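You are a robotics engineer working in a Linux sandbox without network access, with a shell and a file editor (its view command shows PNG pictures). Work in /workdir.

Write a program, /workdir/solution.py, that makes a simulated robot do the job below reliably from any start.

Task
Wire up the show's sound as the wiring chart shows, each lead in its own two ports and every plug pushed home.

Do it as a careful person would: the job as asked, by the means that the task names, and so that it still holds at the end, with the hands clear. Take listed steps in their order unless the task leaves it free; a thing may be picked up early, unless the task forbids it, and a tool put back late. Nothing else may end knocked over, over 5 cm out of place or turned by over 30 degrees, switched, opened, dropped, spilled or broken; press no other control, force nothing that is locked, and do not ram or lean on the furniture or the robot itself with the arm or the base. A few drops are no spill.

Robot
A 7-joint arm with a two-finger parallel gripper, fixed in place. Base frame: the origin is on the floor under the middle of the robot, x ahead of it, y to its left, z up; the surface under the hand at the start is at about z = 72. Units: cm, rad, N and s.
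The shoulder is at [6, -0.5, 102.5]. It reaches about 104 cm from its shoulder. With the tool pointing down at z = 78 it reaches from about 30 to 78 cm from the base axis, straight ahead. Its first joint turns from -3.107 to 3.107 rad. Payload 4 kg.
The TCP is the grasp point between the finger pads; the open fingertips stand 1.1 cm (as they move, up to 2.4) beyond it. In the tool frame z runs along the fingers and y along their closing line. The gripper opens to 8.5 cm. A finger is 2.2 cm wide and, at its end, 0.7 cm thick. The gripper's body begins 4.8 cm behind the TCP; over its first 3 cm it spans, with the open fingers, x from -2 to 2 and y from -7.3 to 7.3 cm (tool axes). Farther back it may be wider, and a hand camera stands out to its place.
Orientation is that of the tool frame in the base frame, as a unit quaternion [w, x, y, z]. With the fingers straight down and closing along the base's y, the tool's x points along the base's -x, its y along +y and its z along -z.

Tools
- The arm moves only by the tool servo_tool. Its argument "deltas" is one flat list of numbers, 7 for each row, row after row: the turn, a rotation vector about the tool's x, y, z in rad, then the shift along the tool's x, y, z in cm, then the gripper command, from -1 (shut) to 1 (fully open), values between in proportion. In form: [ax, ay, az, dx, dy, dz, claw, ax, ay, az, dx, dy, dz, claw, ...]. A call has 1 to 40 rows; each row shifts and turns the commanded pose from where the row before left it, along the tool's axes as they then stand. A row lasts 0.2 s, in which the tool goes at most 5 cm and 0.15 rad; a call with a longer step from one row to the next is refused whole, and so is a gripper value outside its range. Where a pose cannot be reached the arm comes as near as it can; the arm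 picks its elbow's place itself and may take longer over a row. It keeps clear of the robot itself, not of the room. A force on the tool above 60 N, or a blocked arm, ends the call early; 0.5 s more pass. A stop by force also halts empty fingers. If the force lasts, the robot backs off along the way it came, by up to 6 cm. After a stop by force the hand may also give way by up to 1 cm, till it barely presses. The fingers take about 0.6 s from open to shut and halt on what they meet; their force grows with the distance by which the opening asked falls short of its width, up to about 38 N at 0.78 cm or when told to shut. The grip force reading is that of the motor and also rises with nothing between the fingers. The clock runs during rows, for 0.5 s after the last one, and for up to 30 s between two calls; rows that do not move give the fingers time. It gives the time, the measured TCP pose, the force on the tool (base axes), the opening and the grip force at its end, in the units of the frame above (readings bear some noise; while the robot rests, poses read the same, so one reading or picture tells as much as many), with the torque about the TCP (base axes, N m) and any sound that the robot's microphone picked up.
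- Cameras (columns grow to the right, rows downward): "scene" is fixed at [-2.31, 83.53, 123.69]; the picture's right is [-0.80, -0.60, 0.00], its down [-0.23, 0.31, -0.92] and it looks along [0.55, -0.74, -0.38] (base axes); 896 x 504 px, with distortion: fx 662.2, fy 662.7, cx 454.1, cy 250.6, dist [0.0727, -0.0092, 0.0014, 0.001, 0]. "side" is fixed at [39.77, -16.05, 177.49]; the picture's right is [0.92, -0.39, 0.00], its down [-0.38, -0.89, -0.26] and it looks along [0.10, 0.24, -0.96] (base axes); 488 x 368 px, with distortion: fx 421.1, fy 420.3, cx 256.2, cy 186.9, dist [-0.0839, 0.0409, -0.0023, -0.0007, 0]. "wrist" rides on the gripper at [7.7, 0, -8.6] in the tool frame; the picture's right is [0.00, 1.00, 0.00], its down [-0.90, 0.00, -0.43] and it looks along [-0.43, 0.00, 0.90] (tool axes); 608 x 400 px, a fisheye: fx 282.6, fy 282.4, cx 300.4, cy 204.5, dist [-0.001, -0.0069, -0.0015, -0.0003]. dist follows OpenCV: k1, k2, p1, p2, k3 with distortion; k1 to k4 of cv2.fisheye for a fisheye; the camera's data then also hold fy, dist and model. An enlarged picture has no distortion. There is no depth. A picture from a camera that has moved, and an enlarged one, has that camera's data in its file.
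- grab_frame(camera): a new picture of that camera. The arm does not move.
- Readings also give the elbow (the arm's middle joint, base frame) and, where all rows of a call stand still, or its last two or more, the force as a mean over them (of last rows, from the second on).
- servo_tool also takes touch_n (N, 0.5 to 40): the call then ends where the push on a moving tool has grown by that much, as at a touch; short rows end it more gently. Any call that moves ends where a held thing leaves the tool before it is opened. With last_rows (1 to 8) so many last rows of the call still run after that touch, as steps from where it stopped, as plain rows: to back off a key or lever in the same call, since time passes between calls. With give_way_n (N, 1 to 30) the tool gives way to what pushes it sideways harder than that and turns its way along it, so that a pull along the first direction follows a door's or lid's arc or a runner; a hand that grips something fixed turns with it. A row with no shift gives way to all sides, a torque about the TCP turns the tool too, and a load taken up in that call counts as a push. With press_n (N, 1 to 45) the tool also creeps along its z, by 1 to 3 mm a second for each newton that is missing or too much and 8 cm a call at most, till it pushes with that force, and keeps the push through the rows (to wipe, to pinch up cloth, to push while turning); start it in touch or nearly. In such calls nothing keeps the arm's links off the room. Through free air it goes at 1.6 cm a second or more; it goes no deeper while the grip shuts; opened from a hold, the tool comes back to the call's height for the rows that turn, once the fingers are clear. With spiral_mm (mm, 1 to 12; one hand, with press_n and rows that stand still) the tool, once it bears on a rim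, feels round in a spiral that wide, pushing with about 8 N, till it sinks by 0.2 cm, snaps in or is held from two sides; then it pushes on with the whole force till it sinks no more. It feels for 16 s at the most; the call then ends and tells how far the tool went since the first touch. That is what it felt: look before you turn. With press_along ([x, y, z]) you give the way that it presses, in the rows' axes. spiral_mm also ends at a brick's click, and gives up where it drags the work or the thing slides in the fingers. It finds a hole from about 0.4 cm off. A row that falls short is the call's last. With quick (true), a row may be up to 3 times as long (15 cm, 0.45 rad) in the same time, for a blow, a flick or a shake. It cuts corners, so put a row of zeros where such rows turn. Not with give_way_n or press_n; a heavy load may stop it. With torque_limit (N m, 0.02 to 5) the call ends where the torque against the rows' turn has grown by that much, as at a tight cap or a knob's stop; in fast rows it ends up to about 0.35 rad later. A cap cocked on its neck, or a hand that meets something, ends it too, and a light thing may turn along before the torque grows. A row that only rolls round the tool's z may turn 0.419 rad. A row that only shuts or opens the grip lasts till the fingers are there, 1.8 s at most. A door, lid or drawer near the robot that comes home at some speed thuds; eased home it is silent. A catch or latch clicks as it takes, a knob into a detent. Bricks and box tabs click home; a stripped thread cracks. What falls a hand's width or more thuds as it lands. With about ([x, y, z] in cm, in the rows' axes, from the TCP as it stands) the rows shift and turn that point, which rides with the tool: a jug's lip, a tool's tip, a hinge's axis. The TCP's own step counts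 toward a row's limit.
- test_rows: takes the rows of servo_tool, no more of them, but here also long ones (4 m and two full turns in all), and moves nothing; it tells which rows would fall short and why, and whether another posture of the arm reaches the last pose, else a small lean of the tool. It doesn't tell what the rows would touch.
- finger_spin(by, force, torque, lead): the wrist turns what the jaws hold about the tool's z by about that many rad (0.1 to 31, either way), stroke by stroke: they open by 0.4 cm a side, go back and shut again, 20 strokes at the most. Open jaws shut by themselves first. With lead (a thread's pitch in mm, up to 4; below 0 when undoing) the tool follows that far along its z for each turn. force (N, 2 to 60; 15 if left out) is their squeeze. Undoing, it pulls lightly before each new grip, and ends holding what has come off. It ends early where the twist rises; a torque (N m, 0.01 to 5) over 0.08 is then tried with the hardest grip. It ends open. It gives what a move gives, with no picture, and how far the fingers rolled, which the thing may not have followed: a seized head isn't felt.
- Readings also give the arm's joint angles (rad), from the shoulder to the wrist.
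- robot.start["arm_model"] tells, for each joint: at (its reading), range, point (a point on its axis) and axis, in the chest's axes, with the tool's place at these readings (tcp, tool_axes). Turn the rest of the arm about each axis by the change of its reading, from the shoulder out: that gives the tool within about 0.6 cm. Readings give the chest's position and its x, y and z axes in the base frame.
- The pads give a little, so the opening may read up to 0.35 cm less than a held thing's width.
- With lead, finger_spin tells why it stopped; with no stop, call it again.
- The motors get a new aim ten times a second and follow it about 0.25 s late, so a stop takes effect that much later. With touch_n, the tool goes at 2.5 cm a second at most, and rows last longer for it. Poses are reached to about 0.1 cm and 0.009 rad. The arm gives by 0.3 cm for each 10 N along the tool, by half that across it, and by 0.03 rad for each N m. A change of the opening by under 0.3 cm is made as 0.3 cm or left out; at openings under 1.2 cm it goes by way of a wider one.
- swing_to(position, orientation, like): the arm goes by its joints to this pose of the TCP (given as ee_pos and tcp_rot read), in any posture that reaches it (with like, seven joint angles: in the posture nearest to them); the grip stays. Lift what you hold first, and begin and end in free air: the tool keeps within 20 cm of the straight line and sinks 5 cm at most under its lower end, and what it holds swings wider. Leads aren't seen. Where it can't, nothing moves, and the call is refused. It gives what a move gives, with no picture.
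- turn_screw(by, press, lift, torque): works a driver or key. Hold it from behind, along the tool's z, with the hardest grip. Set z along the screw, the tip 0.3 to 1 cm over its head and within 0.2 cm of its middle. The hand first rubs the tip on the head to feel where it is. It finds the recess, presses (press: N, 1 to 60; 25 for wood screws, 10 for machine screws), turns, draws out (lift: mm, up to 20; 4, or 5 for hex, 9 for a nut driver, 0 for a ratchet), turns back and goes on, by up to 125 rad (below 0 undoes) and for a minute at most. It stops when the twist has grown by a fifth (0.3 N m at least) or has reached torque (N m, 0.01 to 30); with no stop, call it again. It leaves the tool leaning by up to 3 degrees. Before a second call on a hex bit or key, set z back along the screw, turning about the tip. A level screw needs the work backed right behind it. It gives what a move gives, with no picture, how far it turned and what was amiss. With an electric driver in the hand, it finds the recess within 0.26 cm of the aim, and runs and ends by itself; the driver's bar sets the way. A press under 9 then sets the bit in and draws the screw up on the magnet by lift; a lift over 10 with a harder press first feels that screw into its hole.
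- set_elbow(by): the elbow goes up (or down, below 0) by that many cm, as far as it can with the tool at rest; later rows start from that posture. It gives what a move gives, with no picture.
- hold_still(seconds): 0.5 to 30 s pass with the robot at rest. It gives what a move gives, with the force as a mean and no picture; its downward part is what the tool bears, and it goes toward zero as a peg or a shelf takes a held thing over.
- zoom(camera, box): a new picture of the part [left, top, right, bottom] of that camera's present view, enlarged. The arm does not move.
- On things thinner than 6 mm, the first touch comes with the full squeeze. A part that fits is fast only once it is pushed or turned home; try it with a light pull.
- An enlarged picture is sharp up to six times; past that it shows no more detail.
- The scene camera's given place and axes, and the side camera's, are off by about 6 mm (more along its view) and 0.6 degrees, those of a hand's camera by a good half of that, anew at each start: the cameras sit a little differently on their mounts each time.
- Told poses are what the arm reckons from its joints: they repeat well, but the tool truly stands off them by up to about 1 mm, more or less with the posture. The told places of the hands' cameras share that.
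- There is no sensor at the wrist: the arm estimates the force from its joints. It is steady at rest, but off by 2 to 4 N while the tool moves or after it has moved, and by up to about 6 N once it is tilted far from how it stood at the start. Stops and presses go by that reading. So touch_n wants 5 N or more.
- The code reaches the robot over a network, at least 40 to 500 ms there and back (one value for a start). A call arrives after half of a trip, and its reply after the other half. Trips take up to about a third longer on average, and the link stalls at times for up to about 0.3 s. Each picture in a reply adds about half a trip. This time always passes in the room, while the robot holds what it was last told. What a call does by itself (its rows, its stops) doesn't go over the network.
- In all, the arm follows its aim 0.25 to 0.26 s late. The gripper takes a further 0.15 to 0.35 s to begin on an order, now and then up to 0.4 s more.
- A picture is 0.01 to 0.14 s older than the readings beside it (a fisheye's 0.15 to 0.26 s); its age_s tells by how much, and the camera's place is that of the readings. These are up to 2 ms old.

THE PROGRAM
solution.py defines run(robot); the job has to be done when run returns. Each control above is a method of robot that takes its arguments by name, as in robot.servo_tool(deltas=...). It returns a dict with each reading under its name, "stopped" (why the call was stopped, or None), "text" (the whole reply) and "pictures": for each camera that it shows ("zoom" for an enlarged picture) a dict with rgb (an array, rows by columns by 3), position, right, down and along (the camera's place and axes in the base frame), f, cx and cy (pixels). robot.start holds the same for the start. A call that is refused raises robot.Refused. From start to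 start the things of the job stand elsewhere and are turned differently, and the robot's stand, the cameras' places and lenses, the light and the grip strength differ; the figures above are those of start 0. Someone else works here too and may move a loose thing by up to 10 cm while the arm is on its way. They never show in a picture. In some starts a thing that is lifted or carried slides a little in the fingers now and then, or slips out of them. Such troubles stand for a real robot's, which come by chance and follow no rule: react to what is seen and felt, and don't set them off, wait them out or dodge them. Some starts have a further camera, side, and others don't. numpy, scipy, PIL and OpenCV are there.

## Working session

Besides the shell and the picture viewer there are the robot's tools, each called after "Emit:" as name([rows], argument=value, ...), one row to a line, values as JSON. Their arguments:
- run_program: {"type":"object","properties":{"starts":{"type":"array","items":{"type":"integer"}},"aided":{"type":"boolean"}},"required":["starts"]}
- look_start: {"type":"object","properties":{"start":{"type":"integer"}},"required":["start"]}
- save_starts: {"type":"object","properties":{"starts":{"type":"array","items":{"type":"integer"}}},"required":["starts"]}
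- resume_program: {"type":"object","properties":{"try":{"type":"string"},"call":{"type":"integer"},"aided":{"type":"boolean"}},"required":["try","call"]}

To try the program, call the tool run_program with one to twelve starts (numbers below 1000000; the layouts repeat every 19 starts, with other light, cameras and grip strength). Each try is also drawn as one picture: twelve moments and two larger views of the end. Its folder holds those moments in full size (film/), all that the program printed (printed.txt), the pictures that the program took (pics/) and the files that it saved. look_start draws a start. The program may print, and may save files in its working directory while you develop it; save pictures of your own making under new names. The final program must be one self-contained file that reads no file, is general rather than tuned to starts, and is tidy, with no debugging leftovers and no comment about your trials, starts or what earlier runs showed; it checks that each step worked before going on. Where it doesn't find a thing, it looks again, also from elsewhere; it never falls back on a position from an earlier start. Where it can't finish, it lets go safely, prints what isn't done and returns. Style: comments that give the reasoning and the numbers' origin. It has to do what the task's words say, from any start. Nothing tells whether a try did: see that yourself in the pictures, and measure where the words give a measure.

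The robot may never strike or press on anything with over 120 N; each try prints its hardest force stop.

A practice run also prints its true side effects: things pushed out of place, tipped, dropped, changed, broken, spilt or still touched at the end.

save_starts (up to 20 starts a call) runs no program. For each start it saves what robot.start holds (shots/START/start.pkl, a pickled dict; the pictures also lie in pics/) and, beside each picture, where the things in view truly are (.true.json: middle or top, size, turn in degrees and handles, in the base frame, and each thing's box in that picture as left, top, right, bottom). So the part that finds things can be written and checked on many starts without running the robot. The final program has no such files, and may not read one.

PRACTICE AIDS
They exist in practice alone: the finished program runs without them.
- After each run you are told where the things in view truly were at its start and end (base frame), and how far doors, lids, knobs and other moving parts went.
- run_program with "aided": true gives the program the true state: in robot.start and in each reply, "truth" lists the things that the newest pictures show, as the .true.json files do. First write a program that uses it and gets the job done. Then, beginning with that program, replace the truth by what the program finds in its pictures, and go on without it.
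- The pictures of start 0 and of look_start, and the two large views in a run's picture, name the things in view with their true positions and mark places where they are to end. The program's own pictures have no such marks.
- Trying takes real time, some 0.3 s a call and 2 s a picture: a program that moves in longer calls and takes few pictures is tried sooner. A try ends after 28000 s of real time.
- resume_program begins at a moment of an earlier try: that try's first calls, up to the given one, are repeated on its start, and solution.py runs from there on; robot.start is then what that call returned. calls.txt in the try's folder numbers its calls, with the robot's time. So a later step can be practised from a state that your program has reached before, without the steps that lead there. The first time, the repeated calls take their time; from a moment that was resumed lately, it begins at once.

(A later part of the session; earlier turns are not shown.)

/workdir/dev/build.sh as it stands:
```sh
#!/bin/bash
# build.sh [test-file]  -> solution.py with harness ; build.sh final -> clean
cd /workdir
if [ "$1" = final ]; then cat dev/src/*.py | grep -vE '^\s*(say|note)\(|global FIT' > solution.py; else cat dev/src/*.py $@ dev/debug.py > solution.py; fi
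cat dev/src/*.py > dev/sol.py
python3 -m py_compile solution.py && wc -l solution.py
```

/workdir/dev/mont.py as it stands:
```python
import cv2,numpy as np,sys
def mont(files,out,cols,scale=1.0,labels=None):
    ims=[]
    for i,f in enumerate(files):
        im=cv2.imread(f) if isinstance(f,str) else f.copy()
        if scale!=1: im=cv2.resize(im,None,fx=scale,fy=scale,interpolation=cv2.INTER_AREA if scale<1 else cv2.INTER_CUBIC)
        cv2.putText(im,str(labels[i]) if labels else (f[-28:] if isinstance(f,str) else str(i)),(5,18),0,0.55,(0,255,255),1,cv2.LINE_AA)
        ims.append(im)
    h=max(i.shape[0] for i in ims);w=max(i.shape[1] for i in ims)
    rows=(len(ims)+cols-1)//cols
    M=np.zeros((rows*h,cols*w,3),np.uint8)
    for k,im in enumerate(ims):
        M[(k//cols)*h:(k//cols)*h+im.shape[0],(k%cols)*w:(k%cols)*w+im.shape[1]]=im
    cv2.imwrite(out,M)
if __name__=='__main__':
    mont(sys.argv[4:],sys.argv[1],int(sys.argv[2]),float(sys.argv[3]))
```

Emit:
resume_program(try="033_start137", call=707)

```text
start 137: the program ran to its end; ended at 1114 s after 5 calls; force stops 0; side effects: sd blue lead b is still touched; sd yellow lead is still touched; picture: runs/054_start137/film.png
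truly, at the start (base frame, cm): red lead middle [52.9, -37.8, 72.4]; red plug middle [38.8, -34.0, 72.6], turned -51.0 degrees; red plug middle [37.9, -37.7, 72.6], turned 72.0 degrees; blue lead middle [60.3, -21.2, 72.3]; blue plug middle [45.5, -24.4, 72.6], turned 101.0 degrees; blue plug middle [46.8, -28.0, 72.6], turned 63.0 degrees; yellow lead middle [66.2, -32.9, 72.3]; yellow plug middle [51.2, -34.9, 72.6], turned -74.0 degrees; yellow plug middle [52.2, -38.5, 72.6], turned 62.0 degrees; white lead middle [19.3, -24.0, 72.3]; white plug middle [34.2, -20.0, 72.7], turned 99.0 degrees; white plug middle [35.3, -23.6, 72.7], turned -69.0 degrees; green lead middle [10.7, -38.4, 72.4]; green plug middle [26.6, -38.5, 72.7], turned 91.0 degrees; green plug middle [26.0, -41.9, 72.7], turned 84.0 degrees; orange lead middle [7.1, -35.9, 72.7]
truly, at the end (base frame, cm): red lead middle [65.4, -38.1, 74.2]; red plug middle [75.5, -42.3, 76.0], turned 180.0 degrees; red plug middle [46.9, -42.3, 76.0], turned 0.0 degrees; blue lead middle [67.4, -25.6, 73.0]; blue plug middle [67.5, -42.3, 76.0], turned 178.0 degrees; blue plug middle [50.8, -26.6, 72.6], turned -58.0 degrees; yellow lead middle [56.7, -27.8, 73.9]; yellow plug middle [51.3, -42.3, 76.0], turned 4.0 degrees; yellow plug middle [59.5, -42.3, 76.0], turned 7.0 degrees; white lead middle [27.7, -29.2, 73.7]; white plug middle [19.2, -43.1, 76.0], turned -179.0 degrees; white plug middle [36.5, -43.1, 76.0], turned -167.0 degrees; green lead middle [4.8, -32.3, 72.9]; green plug middle [14.4, -43.1, 76.0], turned -1.0 degrees; green plug middle [20.1, -31.6, 72.7], turned 95.0 degrees; orange lead middle [2.3, -32.4, 73.7]
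free 1.33 0.1
0.15
```

Emit:
resume_program(try="041_start212", call=437)

```text
start 212: the program ran to its end; ended at 640 s after 6 calls; force stops 0; side effects: none; picture: runs/055_start212/film.png
truly, at the start (base frame, cm): red lead middle [65.5, -29.2, 72.4]; red plug middle [50.5, -26.7, 72.6], turned 96.0 degrees; red plug middle [51.2, -31.9, 72.6], turned -80.0 degrees; blue lead middle [60.5, -27.1, 72.4]; blue plug middle [46.9, -20.3, 72.6], turned -116.0 degrees; blue plug middle [46.1, -23.8, 72.6], turned -110.0 degrees; yellow lead middle [67.8, -40.9, 72.3]; yellow plug middle [53.6, -37.8, 72.6], turned -104.0 degrees; yellow plug middle [52.4, -41.4, 72.6], turned 61.0 degrees; white lead middle [7.0, -19.9, 72.4]; white plug middle [23.3, -19.6, 72.7], turned -164.0 degrees; white plug middle [22.2, -23.0, 72.7], turned 113.0 degrees; green lead middle [18.3, -38.1, 72.3]; green plug middle [34.2, -37.9, 72.7], turned 67.0 degrees; green plug middle [33.8, -41.7, 72.7], turned -90.0 degrees; orange lead middle [17.3, -20.8, 72.3]
truly, at the end (base frame, cm): red lead middle [72.1, -25.2, 73.4]; red plug middle [54.3, -22.6, 72.6], turned 98.0 degrees; red plug middle [75.5, -42.3, 76.0], turned -2.0 degrees; blue lead middle [67.9, -25.3, 73.3]; blue plug middle [67.5, -42.3, 76.0], turned 2.0 degrees; blue plug middle [50.9, -21.5, 72.6], turned -114.0 degrees; yellow lead middle [58.0, -28.7, 73.6]; yellow plug middle [59.5, -42.3, 76.0], turned 7.0 degrees; yellow plug middle [51.3, -42.3, 76.0], turned 176.0 degrees; white lead middle [24.6, -30.6, 74.9]; white plug middle [19.2, -43.1, 76.0], turned -179.0 degrees; white plug middle [36.5, -43.1, 76.0], turned -169.0 degrees; green lead middle [26.4, -35.8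, 74.9]; green plug middle [14.4, -43.1, 76.0], turned -179.0 degrees; green plug middle [32.1, -43.1, 76.0], turned -174.0 degrees; orange lead middle [17.1, -30.8, 74.3]
something is caught between a finger and the barrel 1.44 6.3
```

```bash
cd /workdir; rm -rf dev/src_v11; cp -r dev/src dev/src_v11; dev/build.sh final; cp solution.py dev/final_v2.py; diff dev/final_v1.py solution.py; awk 'length>100' solution.py | wc -l; grep -nE "say\(|note\(|FIT|_SPY|open\(|pickle|WIRING" solution.py
```

```text
1979 solution.py
781a782,797
> def undo_glare(layers, rgb, shades):
>     """Mend the colour layers where there is glare; shades are rgb with the table as 1."""
>     # Once its red is saturated, orange turns yellow.  In true yellow the green is then
>     # saturated too, or exceeds the blue by over 0.6; in orange it does by 0.2 to 0.55.
>     orange = (rgb[..., 0] > 248) & (rgb[..., 1] < 245) & (shades[..., 1] - shades[..., 2] < 0.58)
>     layers["orange"] += layers["yellow"] * orange
>     layers["yellow"] *= ~orange
>     # Along a barrel a stripe of up to 0.8 cm, or 11 cells, loses most of its colour.  It is
>     # brighter than the table, still tinted, and has the full colour on both sides.
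>     tint = 1 - shades.min(2) / shades.max(2)
>     washed = (shades.max(2) > 1.08) * np.clip((tint - 0.08) / 0.06, 0, 1)
>     for layer in layers.values():
>         between = cv2.morphologyEx(layer, cv2.MORPH_CLOSE, np.ones((11, 11)))
>         layer += np.clip(washed * between - sum(layers.values()), 0, 1)
> 
> 
785a802
>     undo_glare(layers, rgb, (rgb + 4) / (table + 4))
1250c1267
<         """The best way to pinch a cord just outside the table's edge, over which it hangs.
---
>         """The best way to pinch a cord at the table's edge, over which it hangs, or None.
1253c1270,1271
<         little more than their half width out and a little below the table top.
---
>         little more than their half width out and a little below the table top.  Where the
>         robot's stand is in the way, they pinch it off the table, just inside the edge.
1262,1263d1279
<         out, depth, yaw, tilt, roll = grid((1.45, 1.9), (1.5, 0.8), (0, np.pi), leans, leans).T
<         poses = np.column_stack([-STRIP - out, np.full(len(out), y), -depth, yaw, tilt, roll])
1265,1268c1281,1291
<         hand = placed(poses, hand_outline(opening))
<         on_table = ((hand[..., 0] > -STRIP - 0.2) & (hand[..., 2] < 0.6)).any(1)
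<         cost = out - depth / 2 + np.abs(tilt) + np.abs(roll) + 50 * on_table
<         return least_cost(self.cheapest("edge", plug, poses, opening, cost, np.zeros(len(out))))
---
>         outside = grid((-STRIP - 1.45, -STRIP - 1.9), [y], (-1.5, -0.8), (0, np.pi), leans, leans)
>         hand = placed(outside, hand_outline(opening))
>         outside = outside[~((hand[..., 0] > -STRIP - 0.2) & (hand[..., 2] < 0.6)).any(1)]
>         inside = grid([1.3 - STRIP], [y], [0], rad(np.arange(0, 360, 15)), leans, [0])
>         inside[:, 2] = PAD * np.abs(np.sin(inside[:, 4])) - 0.1     # the lower corners touch
>         # The inside comes second, until the outside has been tried in vain.
>         cost = np.r_[-STRIP - outside[:, 0] + outside[:, 2] / 2,
>                      2 + 8 * np.sin(inside[:, 3]) ** 2]
>         poses = np.r_[outside, inside]
>         cost += np.abs(poses[:, 4:]).sum(1)
>         return least_cost(self.cheapest("edge", plug, poses, opening, cost, np.zeros(len(cost))))
1628,1630c1651
<             if grasp.kind in ("plug", "edge"):
<                 arm.grip(0.0)
<             else:
---
>             if grasp.kind in ("cord", "barrel"):
1634,1636c1655,1656
<                 if grasp.kind == "barrel":
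<                     arm.opening = 0.0
<                     arm.move(arm.aim, rest=6)
---
>             if grasp.kind in ("plug", "barrel"):
>                 self.feel_barrel(grasp.plug.size[0])
1637a1658
>                 arm.grip(0.0)
1642a1664,1677
>     def feel_barrel(self, radius):
>         """Close the fingers gently to just over a barrel's width, to feel that it is alone.
> 
>         A cord beside it adds 0.2 to 0.3 cm, and the reading is good to 0.06.  Under the full
>         squeeze that cord is a wedge, which shoots the barrel out and jolts the hand.  The
>         fingers go by their least steps, 0.3 cm.
>         """
>         arm, loose = self.arm, 2 * radius + 0.1
>         for opening in np.arange(loose, arm.opening - 0.2, 0.3)[::-1]:
>             arm.grip(opening)
>         arm.move(arm.aim, rest=2)       # a step's call may end before the fingers are at rest
>         if arm.reply["opening"] > loose + 0.09:
>             raise Trouble("something is caught between a finger and the barrel")
> 
1653c1688
<         """Open the fingers, if they are shut on something, and draw them straight back."""
---
>         """Open the fingers, if they have closed on something, and draw them straight back."""
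1655c1690
<         if arm.opening == 0 < opening:
---
>         if opening > arm.opening + 0.5:
0
1404:HELD_FIT, PLUGGED_FIT = 0.5, 0.56
1476:    return Hold(hold.front + best[:3] @ ways, hold.tilt + best[3]) if fit > HELD_FIT else None
1484:    return gap[fit.argmax()] if fit.max() > PLUGGED_FIT else None
```

Emit:
run_program(starts=[304,314,315,316,317,318,319,320,321,322], aided=false)

```text
start 304: the program ran to its end; ended at 739 s after 545 calls; force stops 0; side effects: none; picture: runs/056_start304/film.png
truly, at the start (base frame, cm): red lead middle [52.7, 39.7, 72.3]; red plug middle [48.4, 24.9, 72.6], turned 58.0 degrees; red plug middle [51.7, 25.0, 72.6], turned 168.0 degrees; blue lead middle [41.6, 34.3, 72.3]; blue plug middle [39.7, 19.3, 72.6], turned 171.0 degrees; blue plug middle [43.5, 19.2, 72.6], turned 133.0 degrees; yellow lead middle [57.7, 33.3, 72.4]; yellow plug middle [57.9, 18.3, 72.6], turned -177.0 degrees; yellow plug middle [61.4, 18.7, 72.6], turned -165.0 degrees; white lead middle [38.4, -9.6, 72.3]; white plug middle [39.9, 6.6, 72.7], turned -7.0 degrees; white plug middle [43.5, 5.2, 72.7], turned 30.0 degrees; green lead middle [59.2, -16.8, 72.3]; green plug middle [58.2, -1.0, 72.7], turned 160.0 degrees; green plug middle [62.0, -1.2, 72.7], turned 3.0 degrees; orange lead middle [45.3, -11.7, 72.3]
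truly, at the end (base frame, cm): red lead middle [50.6, 30.8, 74.8]; red plug middle [62.3, 45.5, 76.0], turned 101.0 degrees; red plug middle [62.3, 16.9, 76.0], turned 92.0 degrees; blue lead middle [49.8, 25.8, 73.9]; blue plug middle [62.3, 37.5, 76.0], turned 95.0 degrees; blue plug middle [62.3, 12.5, 76.0], turned 90.0 degrees; yellow lead middle [48.5, 27.0, 74.0]; yellow plug middle [62.3, 29.5, 76.0], turned -111.0 degrees; yellow plug middle [62.3, 21.3, 76.0], turned -96.0 degrees; white lead middle [49.1, -2.3, 73.7]; white plug middle [63.1, -10.8, 76.0], turned 12.0 degrees; white plug middle [63.1, 6.5, 76.0], turned 89.0 degrees; green lead middle [49.1, -6.4, 73.7]; green plug middle [63.1, -15.6, 76.0], turned 88.0 degrees; green plug middle [63.1, 2.1, 76.0], turned 87.0 degrees; orange lead middle [50.1, -14.3, 74.1]
All six leads are plugged in as the chart shows.

start 314: the program ran to its end; ended at 878 s after 532 calls; force stops 0; side effects: none; picture: runs/056_start314/film.png
truly, at the start (base frame, cm): red lead middle [64.2, -23.5, 72.3]; red plug middle [49.5, -27.2, 72.6], turned -59.0 degrees; red plug middle [50.9, -30.7, 72.6], turned 98.0 degrees; blue lead middle [56.5, -26.2, 72.6]; blue plug middle [41.9, -23.0, 72.6], turned 84.0 degrees; blue plug middle [41.7, -26.8, 72.6], turned -73.0 degrees; yellow lead middle [47.3, -35.5, 72.3]; yellow plug middle [32.3, -37.4, 72.6], turned -66.0 degrees; yellow plug middle [33.3, -41.1, 72.6], turned 67.0 degrees; white lead middle [13.3, -18.2, 72.3]; white plug middle [29.2, -19.6, 72.7], turned -99.0 degrees; white plug middle [28.4, -23.3, 72.7], turned -98.0 degrees; green lead middle [6.9, -39.1, 72.3]; green plug middle [22.5, -36.1, 72.7], turned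 74.0 degrees; green plug middle [22.8, -39.9, 72.7], turned -77.0 degrees; orange lead middle [18.7, -31.7, 72.3]
truly, at the end (base frame, cm): red lead middle [55.9, -31.4, 74.4]; red plug middle [70.5, -42.3, 76.0], turned 179.0 degrees; red plug middle [41.9, -42.3, 76.0], turned 2.0 degrees; blue lead middle [50.7, -31.1, 74.5]; blue plug middle [62.5, -42.3, 76.0], turned 2.0 degrees; blue plug middle [37.5, -42.3, 76.0], turned 180.0 degrees; yellow lead middle [49.8, -28.0, 73.7]; yellow plug middle [54.5, -42.3, 76.0], turned 8.0 degrees; yellow plug middle [46.3, -42.3, 76.0], turned 7.0 degrees; white lead middle [22.4, -27.9, 74.1]; white plug middle [31.5, -43.1, 76.0], turned -180.0 degrees; white plug middle [14.2, -43.1, 76.0], turned -179.0 degrees; green lead middle [17.7, -29.5, 73.6]; green plug middle [9.4, -43.1, 76.0], turned -180.0 degrees; green plug middle [27.1, -43.1, 76.0], turned -8.0 degrees; orange lead middle [8.4, -33.5, 75.2]
All six leads are plugged in as the chart shows.

start 315: the program ran to its end; ended at 885 s after 605 calls; force stops 0; side effects: none; picture: runs/056_start315/film.png
truly, at the start (base frame, cm): red lead middle [21.7, 38.8, 72.4]; red plug middle [32.4, 28.1, 72.6], turned -157.0 degrees; red plug middle [35.3, 32.1, 72.6], turned -115.0 degrees; blue lead middle [32.2, 35.7, 72.3]; blue plug middle [38.6, 22.7, 72.6], turned -142.0 degrees; blue plug middle [42.5, 23.9, 72.6], turned 56.0 degrees; yellow lead middle [28.8, 49.2, 72.3]; yellow plug middle [36.8, 36.9, 72.6], turned 33.0 degrees; yellow plug middle [40.0, 38.8, 72.6], turned -150.0 degrees; white lead middle [50.5, 4.3, 72.4]; white plug middle [37.1, 12.9, 72.7], turned -128.0 degrees; white plug middle [39.5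, 15.7, 72.7], turned -135.0 degrees; green lead middle [70.4, 8.7, 72.3]; green plug middle [57.4, 16.8, 72.7], turned -125.0 degrees; green plug middle [59.1, 20.2, 72.7], turned 67.0 degrees; orange lead middle [61.7, -2.2, 72.3]
truly, at the end (base frame, cm): red lead middle [28.4, 37.0, 74.2]; red plug middle [26.0, 55.0, 76.0], turned 137.0 degrees; red plug middle [46.2, 34.8, 76.0], turned 140.0 degrees; blue lead middle [32.6, 34.1, 74.3]; blue plug middle [31.7, 49.3, 76.0], turned 140.0 degrees; blue plug middle [49.3, 31.7, 76.0], turned -50.0 degrees; yellow lead middle [28.0, 37.0, 73.4]; yellow plug middle [37.3, 43.7, 76.0], turned 139.0 degrees; yellow plug middle [43.1, 37.9, 76.0], turned 147.0 degrees; white lead middle [52.5, 10.5, 73.9]; white plug middle [66.4, 15.8, 76.0], turned 135.0 degrees; white plug middle [54.2, 28.0, 76.0], turned 135.0 degrees; green lead middle [53.3, 9.3, 74.2]; green plug middle [69.8, 12.4, 76.0], turned 134.0 degrees; green plug middle [57.3, 24.9, 76.0], turned 127.0 degrees; orange lead middle [59.7, 5.4, 74.1]
All six leads are plugged in as the chart shows.

start 316: the program ran to its end; ended at 1050 s after 557 calls; force stops 0; side effects: none; picture: runs/056_start316/film.png
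truly, at the start (base frame, cm): red lead middle [71.3, -29.0, 72.3]; red plug middle [57.2, -34.6, 72.6], turned 81.0 degrees; red plug middle [59.0, -37.9, 72.6], turned 100.0 degrees; blue lead middle [56.3, -20.2, 70.6]; blue plug middle [41.6, -23.3, 72.6], turned 113.0 degrees; blue plug middle [43.3, -26.9, 72.6], turned 115.0 degrees; yellow lead middle [63.0, -45.7, 72.3]; yellow plug middle [49.3, -41.4, 72.6], turned -111.0 degrees; yellow plug middle [47.7, -44.9, 72.6], turned 54.0 degrees; white lead middle [12.2, -22.8, 72.3]; white plug middle [28.1, -23.6, 72.7], turned -94.0 degrees; white plug middle [27.5, -27.3, 72.7], turned -96.0 degrees; green lead middle [19.4, -43.2, 72.3]; green plug middle [35.3, -43.1, 72.7], turned 67.0 degrees; green plug middle [34.8, -46.8, 72.7], turned -90.0 degrees; orange lead middle [18.9, -31.6, 72.3]
truly, at the end (base frame, cm): red lead middle [61.3, -36.1, 74.1]; red plug middle [75.5, -47.3, 76.0], turned 180.0 degrees; red plug middle [46.9, -47.3, 76.0], turned 3.0 degrees; blue lead middle [55.2, -35.4, 74.1]; blue plug middle [67.5, -47.3, 76.0], turned -180.0 degrees; blue plug middle [42.5, -47.3, 76.0], turned -180.0 degrees; yellow lead middle [57.4, -33.4, 73.4]; yellow plug middle [59.5, -47.3, 76.0], turned 2.0 degrees; yellow plug middle [51.3, -47.3, 76.0], turned 177.0 degrees; white lead middle [27.4, -34.3, 73.7]; white plug middle [19.2, -48.1, 76.0], turned 180.0 degrees; white plug middle [36.5, -48.1, 76.0], turned -180.0 degrees; green lead middle [23.1, -34.2, 73.6]; green plug middle [14.4, -48.1, 76.0], turned -2.0 degrees; green plug middle [32.1, -48.1, 76.0], turned -147.0 degrees; orange lead middle [15.7, -35.1, 74.1]
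All six leads are plugged in as the chart shows.

start 317: the program ran to its end; ended at 1028 s after 600 calls; force stops 0; side effects: none; picture: runs/056_start317/film.png
truly, at the start (base frame, cm): red lead middle [53.4, 57.2, 72.4]; red plug middle [44.5, 43.2, 72.6], turned 3.0 degrees; red plug middle [49.7, 44.8, 72.6], turned -124.0 degrees; blue lead middle [39.3, 53.8, 72.3]; blue plug middle [34.9, 39.3, 72.6], turned 161.0 degrees; blue plug middle [38.6, 38.7, 72.6], turned 123.0 degrees; yellow lead middle [55.1, 46.6, 72.4]; yellow plug middle [52.9, 31.7, 72.6], turned 173.0 degrees; yellow plug middle [56.6, 32.0, 72.6], turned -46.0 degrees; white lead middle [35.1, 3.1, 72.3]; white plug middle [33.2, 18.9, 72.7], turned 163.0 degrees; white plug middle [37.0, 18.9, 72.7], turned 6.0 degrees; green lead middle [54.5, -1.8, 72.3]; green plug middle [50.8, 13.2, 72.7], turned -175.0 degrees; green plug middle [54.5, 14.2, 72.7], turned 19.0 degrees; orange lead middle [51.2, 7.9, 72.3]
truly, at the end (base frame, cm): red lead middle [46.0, 46.1, 74.5]; red plug middle [57.3, 60.5, 76.0], turned -90.0 degrees; red plug middle [57.3, 31.9, 76.0], turned -90.0 degrees; blue lead middle [45.1, 40.3, 74.2]; blue plug middle [57.3, 52.5, 76.0], turned 92.0 degrees; blue plug middle [57.3, 27.5, 76.0], turned -101.0 degrees; yellow lead middle [42.7, 39.2, 73.8]; yellow plug middle [57.3, 44.5, 76.0], turned -89.0 degrees; yellow plug middle [57.3, 36.3, 76.0], turned -4.0 degrees; white lead middle [44.0, 12.7, 73.9]; white plug middle [58.1, 4.2, 76.0], turned -85.0 degrees; white plug middle [58.1, 21.5, 76.0], turned -76.0 degrees; green lead middle [50.5, 2.0, 73.7]; green plug middle [58.1, -0.6, 76.0], turned 89.0 degrees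; green plug middle [58.1, 17.1, 76.0], turned 90.0 degrees; orange lead middle [50.9, -1.5, 74.4]
All six leads are plugged in as the chart shows.

start 318: the program ran to its end; ended at 1378 s after 861 calls; force stops 0; side effects: none; picture: runs/056_start318/film.png
truly, at the start (base frame, cm): red lead middle [28.6, 70.1, 72.6]; red plug middle [32.6, 55.9, 72.6], turned -153.0 degrees; red plug middle [34.6, 56.3, 72.6], turned -152.0 degrees; blue lead middle [27.5, 68.3, 72.3]; blue plug middle [25.2, 53.3, 72.6], turned -7.0 degrees; blue plug middle [27.6, 53.3, 72.6], turned -1.0 degrees; yellow lead middle [37.6, 63.6, 72.3]; yellow plug middle [41.0, 48.7, 72.6], turned 35.0 degrees; yellow plug middle [44.2, 50.6, 72.6], turned -163.0 degrees; white lead middle [37.2, 11.7, 72.6]; white plug middle [23.6, 19.2, 72.7], turned 68.0 degrees; white plug middle [28.7, 24.3, 72.8], turned -149.0 degrees; green lead middle [46.3, 19.4, 72.3]; green plug middle [42.3, 33.3, 72.7], turned -161.0 degrees; green plug middle [45.6, 35.3, 72.7], turned 34.0 degrees; orange lead middle [32.9, 21.9, 72.3]
truly, at the end (base frame, cm): red lead middle [37.8, 60.8, 74.4]; red plug middle [47.3, 75.5, 76.0], turned 90.0 degrees; red plug middle [47.3, 46.9, 76.0], turned -90.0 degrees; blue lead middle [35.1, 55.3, 74.1]; blue plug middle [47.3, 67.5, 76.0], turned -91.0 degrees; blue plug middle [47.3, 42.5, 76.0], turned 90.0 degrees; yellow lead middle [33.5, 53.0, 73.9]; yellow plug middle [47.3, 59.5, 76.0], turned -120.0 degrees; yellow plug middle [47.3, 51.3, 76.0], turned 91.0 degrees; white lead middle [33.0, 27.8, 74.3]; white plug middle [48.1, 19.2, 76.0], turned 91.0 degrees; white plug middle [48.1, 36.5, 76.0], turned 91.0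 degrees; green lead middle [36.2, 22.2, 73.7]; green plug middle [48.1, 14.4, 76.0], turned 88.0 degrees; green plug middle [48.1, 32.1, 76.0], turned -81.0 degrees; orange lead middle [35.9, 15.6, 73.6]
All six leads are plugged in as the chart shows.

start 319: the program ran to its end; ended at 852 s after 585 calls; force stops 0; side effects: none; picture: runs/056_start319/film.png
truly, at the start (base frame, cm): red lead middle [46.1, 48.6, 72.4]; red plug middle [37.4, 35.9, 72.6], turned 149.0 degrees; red plug middle [40.8, 34.6, 72.6], turned 155.0 degrees; blue lead middle [29.2, 37.5, 72.2]; blue plug middle [36.4, 24.3, 72.6], turned -144.0 degrees; blue plug middle [39.5, 26.5, 72.6], turned -144.0 degrees; yellow lead middle [48.7, 42.4, 72.4]; yellow plug middle [48.0, 26.0, 72.6], turned 180.0 degrees; yellow plug middle [52.8, 29.5, 72.6], turned 176.0 degrees; white lead middle [28.9, 0.3, 72.3]; white plug middle [29.4, 16.2, 72.7], turned 155.0 degrees; white plug middle [33.1, 15.7, 72.7], turned -2.0 degrees; green lead middle [50.6, -11.3, 72.3]; green plug middle [47.9, 3.0, 72.7], turned -161.0 degrees; green plug middle [51.3, 4.6, 72.7], turned 29.0 degrees; orange lead middle [43.4, -1.6, 72.3]
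truly, at the end (base frame, cm): red lead middle [44.0, 42.6, 74.2]; red plug middle [52.3, 55.5, 76.0], turned -88.0 degrees; red plug middle [52.3, 26.9, 76.0], turned 90.0 degrees; blue lead middle [40.8, 34.7, 73.8]; blue plug middle [52.3, 47.5, 76.0], turned -91.0 degrees; blue plug middle [52.3, 22.5, 76.0], turned 92.0 degrees; yellow lead middle [43.3, 42.7, 73.7]; yellow plug middle [52.3, 39.5, 76.0], turned -93.0 degrees; yellow plug middle [52.3, 31.3, 76.0], turned -91.0 degrees; white lead middle [38.9, 7.6, 73.8]; white plug middle [53.1, -0.8, 76.0], turned -89.0 degrees; white plug middle [53.1, 16.5, 76.0], turned 90.0 degrees; green lead middle [40.4, 5.1, 73.8]; green plug middle [53.0, -5.6, 76.0], turned -18.0 degrees; green plug middle [53.1, 12.1, 76.0], turned 74.0 degrees; orange lead middle [40.0, -4.1, 74.1]
All six leads are plugged in as the chart shows.

start 320: the program ran to its end; ended at 992 s after 685 calls; force stops 0; side effects: none; picture: runs/056_start320/film.png
truly, at the start (base frame, cm): red lead middle [72.4, 8.2, 72.3]; red plug middle [57.9, 4.2, 72.6], turned -53.0 degrees; red plug middle [59.4, 0.6, 72.6], turned -35.0 degrees; blue lead middle [64.0, 18.6, 72.3]; blue plug middle [51.9, 9.5, 72.6], turned 125.0 degrees; blue plug middle [54.5, 6.8, 72.6], turned 87.0 degrees; yellow lead middle [75.7, 10.9, 72.5]; yellow plug middle [65.2, -0.3, 72.6], turned 167.0 degrees; yellow plug middle [68.7, -2.3, 72.6], turned 140.0 degrees; white lead middle [32.5, -6.2, 72.2]; white plug middle [44.6, 4.1, 72.7], turned -56.0 degrees; white plug middle [46.7, 0.9, 72.7], turned -56.0 degrees; green lead middle [37.5, -31.4, 72.3]; green plug middle [46.6, -19.0, 72.7], turned -23.0 degrees; green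 plug middle [49.8, -21.1, 72.7], turned -30.0 degrees; orange lead middle [42.2, -23.0, 72.3]
truly, at the end (base frame, cm): red lead middle [76.4, 9.1, 73.9]; red plug middle [86.8, 12.9, 76.0], turned -135.0 degrees; red plug middle [66.6, -7.4, 76.0], turned -135.0 degrees; blue lead middle [64.0, 6.9, 73.9]; blue plug middle [81.2, 7.2, 76.0], turned -137.0 degrees; blue plug middle [63.5, -10.5, 76.0], turned 49.0 degrees; yellow lead middle [61.9, 8.0, 73.7]; yellow plug middle [75.5, 1.6, 76.0], turned 124.0 degrees; yellow plug middle [69.7, -4.2, 76.0], turned 49.0 degrees; white lead middle [43.6, -11.5, 73.9]; white plug middle [47.6, -27.5, 76.0], turned -135.0 degrees; white plug middle [59.8, -15.3, 76.0], turned -133.0 degrees; green lead middle [41.9, -23.6, 73.6]; green plug middle [44.2, -30.9, 76.0], turned 45.0 degrees; green plug middle [56.7, -18.4, 76.0], turned -135.0 degrees; orange lead middle [33.7, -24.7, 75.6]
All six leads are plugged in as the chart shows.

start 321: the program ran to its end; ended at 727 s after 521 calls; force stops 0; side effects: none; picture: runs/056_start321/film.png
truly, at the start (base frame, cm): red lead middle [50.8, 29.0, 72.3]; red plug middle [47.7, 14.2, 72.6], turned 138.0 degrees; red plug middle [51.5, 13.9, 72.6], turned 156.0 degrees; blue lead middle [42.9, 37.1, 72.3]; blue plug middle [39.9, 22.2, 72.6], turned 167.0 degrees; blue plug middle [43.7, 21.9, 72.6], turned 129.0 degrees; yellow lead middle [61.3, 34.6, 72.3]; yellow plug middle [57.5, 21.3, 72.6], turned -26.0 degrees; yellow plug middle [60.8, 19.3, 72.6], turned 142.0 degrees; white lead middle [40.4, -18.9, 72.3]; white plug middle [38.0, -3.2, 72.7], turned 161.0 degrees; white plug middle [41.8, -3.0, 72.7], turned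 76.0 degrees; green lead middle [55.1, -15.4, 72.3]; green plug middle [58.2, 0.2, 72.7], turned 145.0 degrees; green plug middle [61.8, -1.0, 72.7], turned -12.0 degrees; orange lead middle [44.5, -10.7, 72.4]
truly, at the end (base frame, cm): red lead middle [51.1, 31.0, 74.4]; red plug middle [62.3, 45.5, 76.0], turned 95.0 degrees; red plug middle [62.3, 16.9, 76.0], turned -91.0 degrees; blue lead middle [50.0, 25.5, 73.9]; blue plug middle [62.3, 37.5, 76.0], turned -98.0 degrees; blue plug middle [62.3, 12.5, 76.0], turned 91.0 degrees; yellow lead middle [48.2, 25.6, 73.9]; yellow plug middle [62.3, 29.5, 76.0], turned 95.0 degrees; yellow plug middle [62.3, 21.3, 76.0], turned -92.0 degrees; white lead middle [48.9, -3.5, 73.8]; white plug middle [63.1, -10.8, 76.0], turned 89.0 degrees; white plug middle [63.1, 6.5, 76.0], turned 89.0 degrees; green lead middle [49.1, -5.9, 74.2]; green plug middle [63.1, -15.6, 76.0], turned 88.0 degrees; green plug middle [63.1, 2.1, 76.0], turned 89.0 degrees; orange lead middle [50.0, -14.4, 74.1]
All six leads are plugged in as the chart shows.

start 322: the program ran to its end; ended at 910 s after 560 calls; force stops 0; side effects: none; picture: runs/056_start322/film.png
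truly, at the start (base frame, cm): red lead middle [75.6, -32.5, 72.3]; red plug middle [61.3, -27.4, 72.6], turned 18.0 degrees; red plug middle [60.5, -31.1, 72.6], turned 60.0 degrees; blue lead middle [61.2, -22.3, 72.3]; blue plug middle [47.0, -27.5, 72.6], turned 108.0 degrees; blue plug middle [48.7, -30.9, 72.6], turned 64.0 degrees; yellow lead middle [73.0, -40.3, 72.3]; yellow plug middle [58.9, -36.2, 72.6], turned -105.0 degrees; yellow plug middle [57.7, -39.8, 72.6], turned 60.0 degrees; white lead middle [29.1, -20.2, 72.3]; white plug middle [44.9, -18.4, 72.7], turned 73.0 degrees; white plug middle [44.9, -22.1, 72.7], turned -84.0 degrees; green lead middle [20.6, -39.3, 72.3]; green plug middle [36.5, -38.8, 72.7], turned 68.0 degrees; green plug middle [36.2, -42.5, 72.7], turned -89.0 degrees; orange lead middle [19.9, -28.3, 72.3]
truly, at the end (base frame, cm): red lead middle [66.2, -31.1, 74.2]; red plug middle [80.5, -42.3, 76.0], turned 180.0 degrees; red plug middle [51.9, -42.3, 76.0], turned 171.0 degrees; blue lead middle [60.6, -30.1, 73.9]; blue plug middle [72.5, -42.3, 76.0], turned 179.0 degrees; blue plug middle [47.5, -42.3, 76.0], turned 2.0 degrees; yellow lead middle [60.6, -28.0, 73.9]; yellow plug middle [64.5, -42.3, 76.0], turned 11.0 degrees; yellow plug middle [56.3, -42.3, 76.0], turned 164.0 degrees; white lead middle [32.0, -28.9, 73.6]; white plug middle [24.2, -43.1, 76.0], turned -155.0 degrees; white plug middle [41.5, -43.1, 76.0], turned 0.0 degrees; green lead middle [30.1, -30.6, 73.8]; green plug middle [19.4, -43.1, 76.0], turned -1.0 degrees; green plug middle [37.1, -43.1, 76.0], turned 173.0 degrees; orange lead middle [20.6, -30.0, 74.1]
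All six leads are plugged in as the chart shows.
```

```bash
cd /workdir && cmp solution.py dev/final_v2.py && echo same && ls runs | tail -15 && F=""; for k in 304 314 315 316 317 318 319 320 321 322; do F="$F $(ls runs/056_start$k/pics/*_zoom.png | tail -12 | sed -n '9p;12p')"; done; python3 dev/mont.py dev/chk/o1.png 4 0.5 $F; echo $F
```

```text
same
053_start236
053_start237
053_start240
054_start137
055_start212
056_start304
056_start314
056_start315
056_start316
056_start317
056_start318
056_start319
056_start320
056_start321
056_start322
runs/056_start304/pics/586_zoom.png runs/056_start304/pics/595_zoom.png runs/056_start314/pics/573_zoom.png runs/056_start314/pics/583_zoom.png runs/056_start315/pics/648_zoom.png runs/056_start315/pics/657_zoom.png runs/056_start316/pics/603_zoom.png runs/056_start316/pics/613_zoom.png runs/056_start317/pics/647_zoom.png runs/056_start317/pics/656_zoom.png runs/056_start318/pics/911_zoom.png runs/056_start318/pics/922_zoom.png runs/056_start319/pics/625_zoom.png runs/056_start319/pics/634_zoom.png runs/056_start320/pics/730_zoom.png runs/056_start320/pics/739_zoom.png runs/056_start321/pics/561_zoom.png runs/056_start321/pics/571_zoom.png runs/056_start322/pics/602_zoom.png runs/056_start322/pics/611_zoom.png
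```

View /workdir/dev/chk/o1.png

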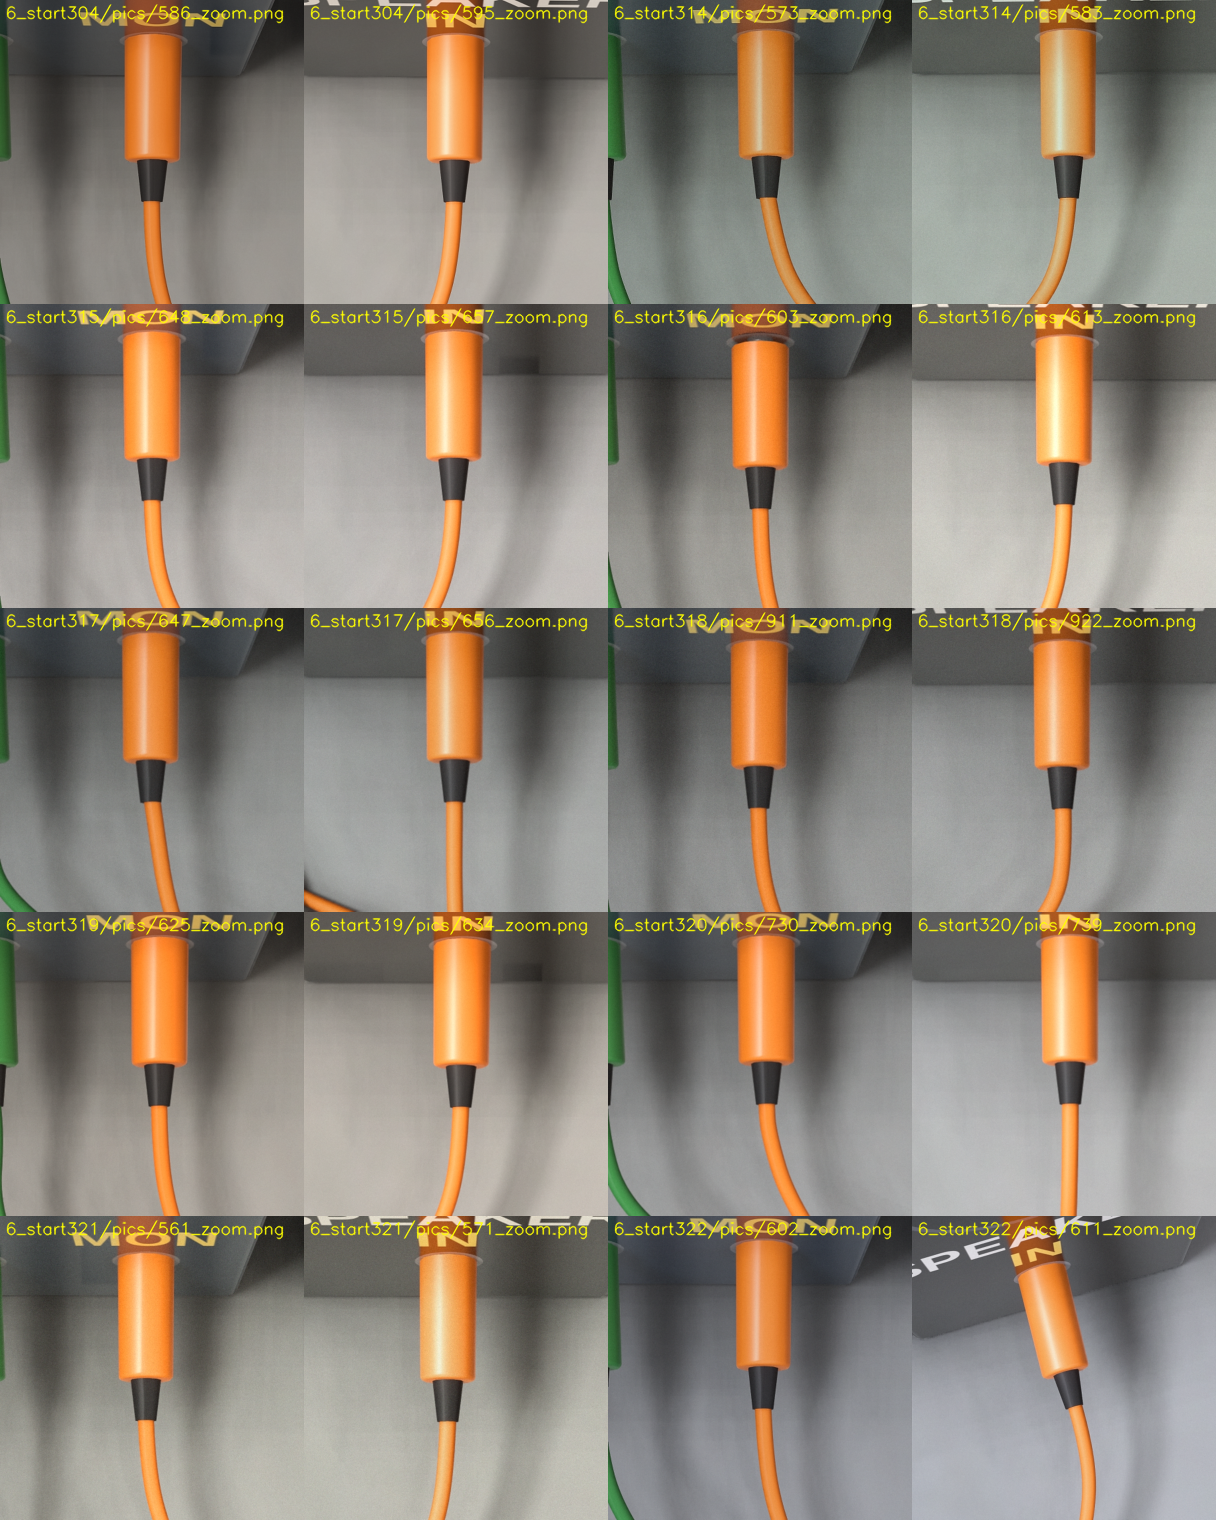

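```bash
cd /workdir && python3 dev/mont.py dev/chk/o2.png 2 1.0 runs/056_start316/pics/603_zoom.png runs/056_start315/pics/648_zoom.png $(ls runs/056_start319/pics/*_zoom.png | tail -12 | sed -n '11p') $(ls runs/056_start320/pics/*_zoom.png | tail -12 | sed -n '11p'); cat runs/056_start316/printed.txt; ls runs/056_start316; tail -60 runs/056_start316/calls.txt | cut -c1-200
```

```text
All six leads are plugged in as the chart shows.
calls.txt
film
film.png
pics
printed.txt
solution.py
498 958.0 s test_rows
499 960.6 s servo_tool
500 961.2 s zoom
501 962.0 s test_rows
502 965.2 s servo_tool
503 969.0 s servo_tool
504 971.0 s servo_tool
505 972.7 s servo_tool
506 974.5 s servo_tool
507 976.3 s servo_tool
508 977.9 s servo_tool
509 979.5 s servo_tool
510 980.0 s test_rows
511 985.4 s servo_tool
512 985.9 s zoom
513 988.0 s servo_tool
514 994.6 s servo_tool
515 996.2 s servo_tool
516 998.4 s servo_tool
517 999.0 s test_rows
518 1001.2 s servo_tool
519 1001.9 s zoom
520 1002.8 s test_rows
521 1006.4 s servo_tool
522 1006.9 s zoom
523 1007.8 s test_rows
524 1010.1 s servo_tool
525 1010.6 s zoom
526 1011.5 s test_rows
527 1013.7 s servo_tool
528 1014.2 s zoom
529 1015.1 s test_rows
530 1017.3 s servo_tool
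531 1017.8 s zoom
532 1018.7 s test_rows
533 1020.7 s servo_tool
534 1021.3 s zoom
535 1022.3 s test_rows
536 1024.3 s servo_tool
537 1024.8 s zoom
538 1025.8 s test_rows
539 1027.8 s servo_tool
540 1028.3 s zoom
541 1029.2 s test_rows
542 1031.2 s servo_tool
543 1031.7 s zoom
544 1032.6 s test_rows
545 1034.6 s servo_tool
546 1036.5 s servo_tool
547 1037.0 s zoom
548 1037.9 s test_rows
549 1040.1 s servo_tool
550 1040.6 s zoom
551 1041.6 s test_rows
552 1043.5 s servo_tool
553 1044.1 s zoom
554 1045.1 s test_rows
555 1047.3 s servo_tool
556 1047.8 s zoom
557 1049.8 s servo_tool
```

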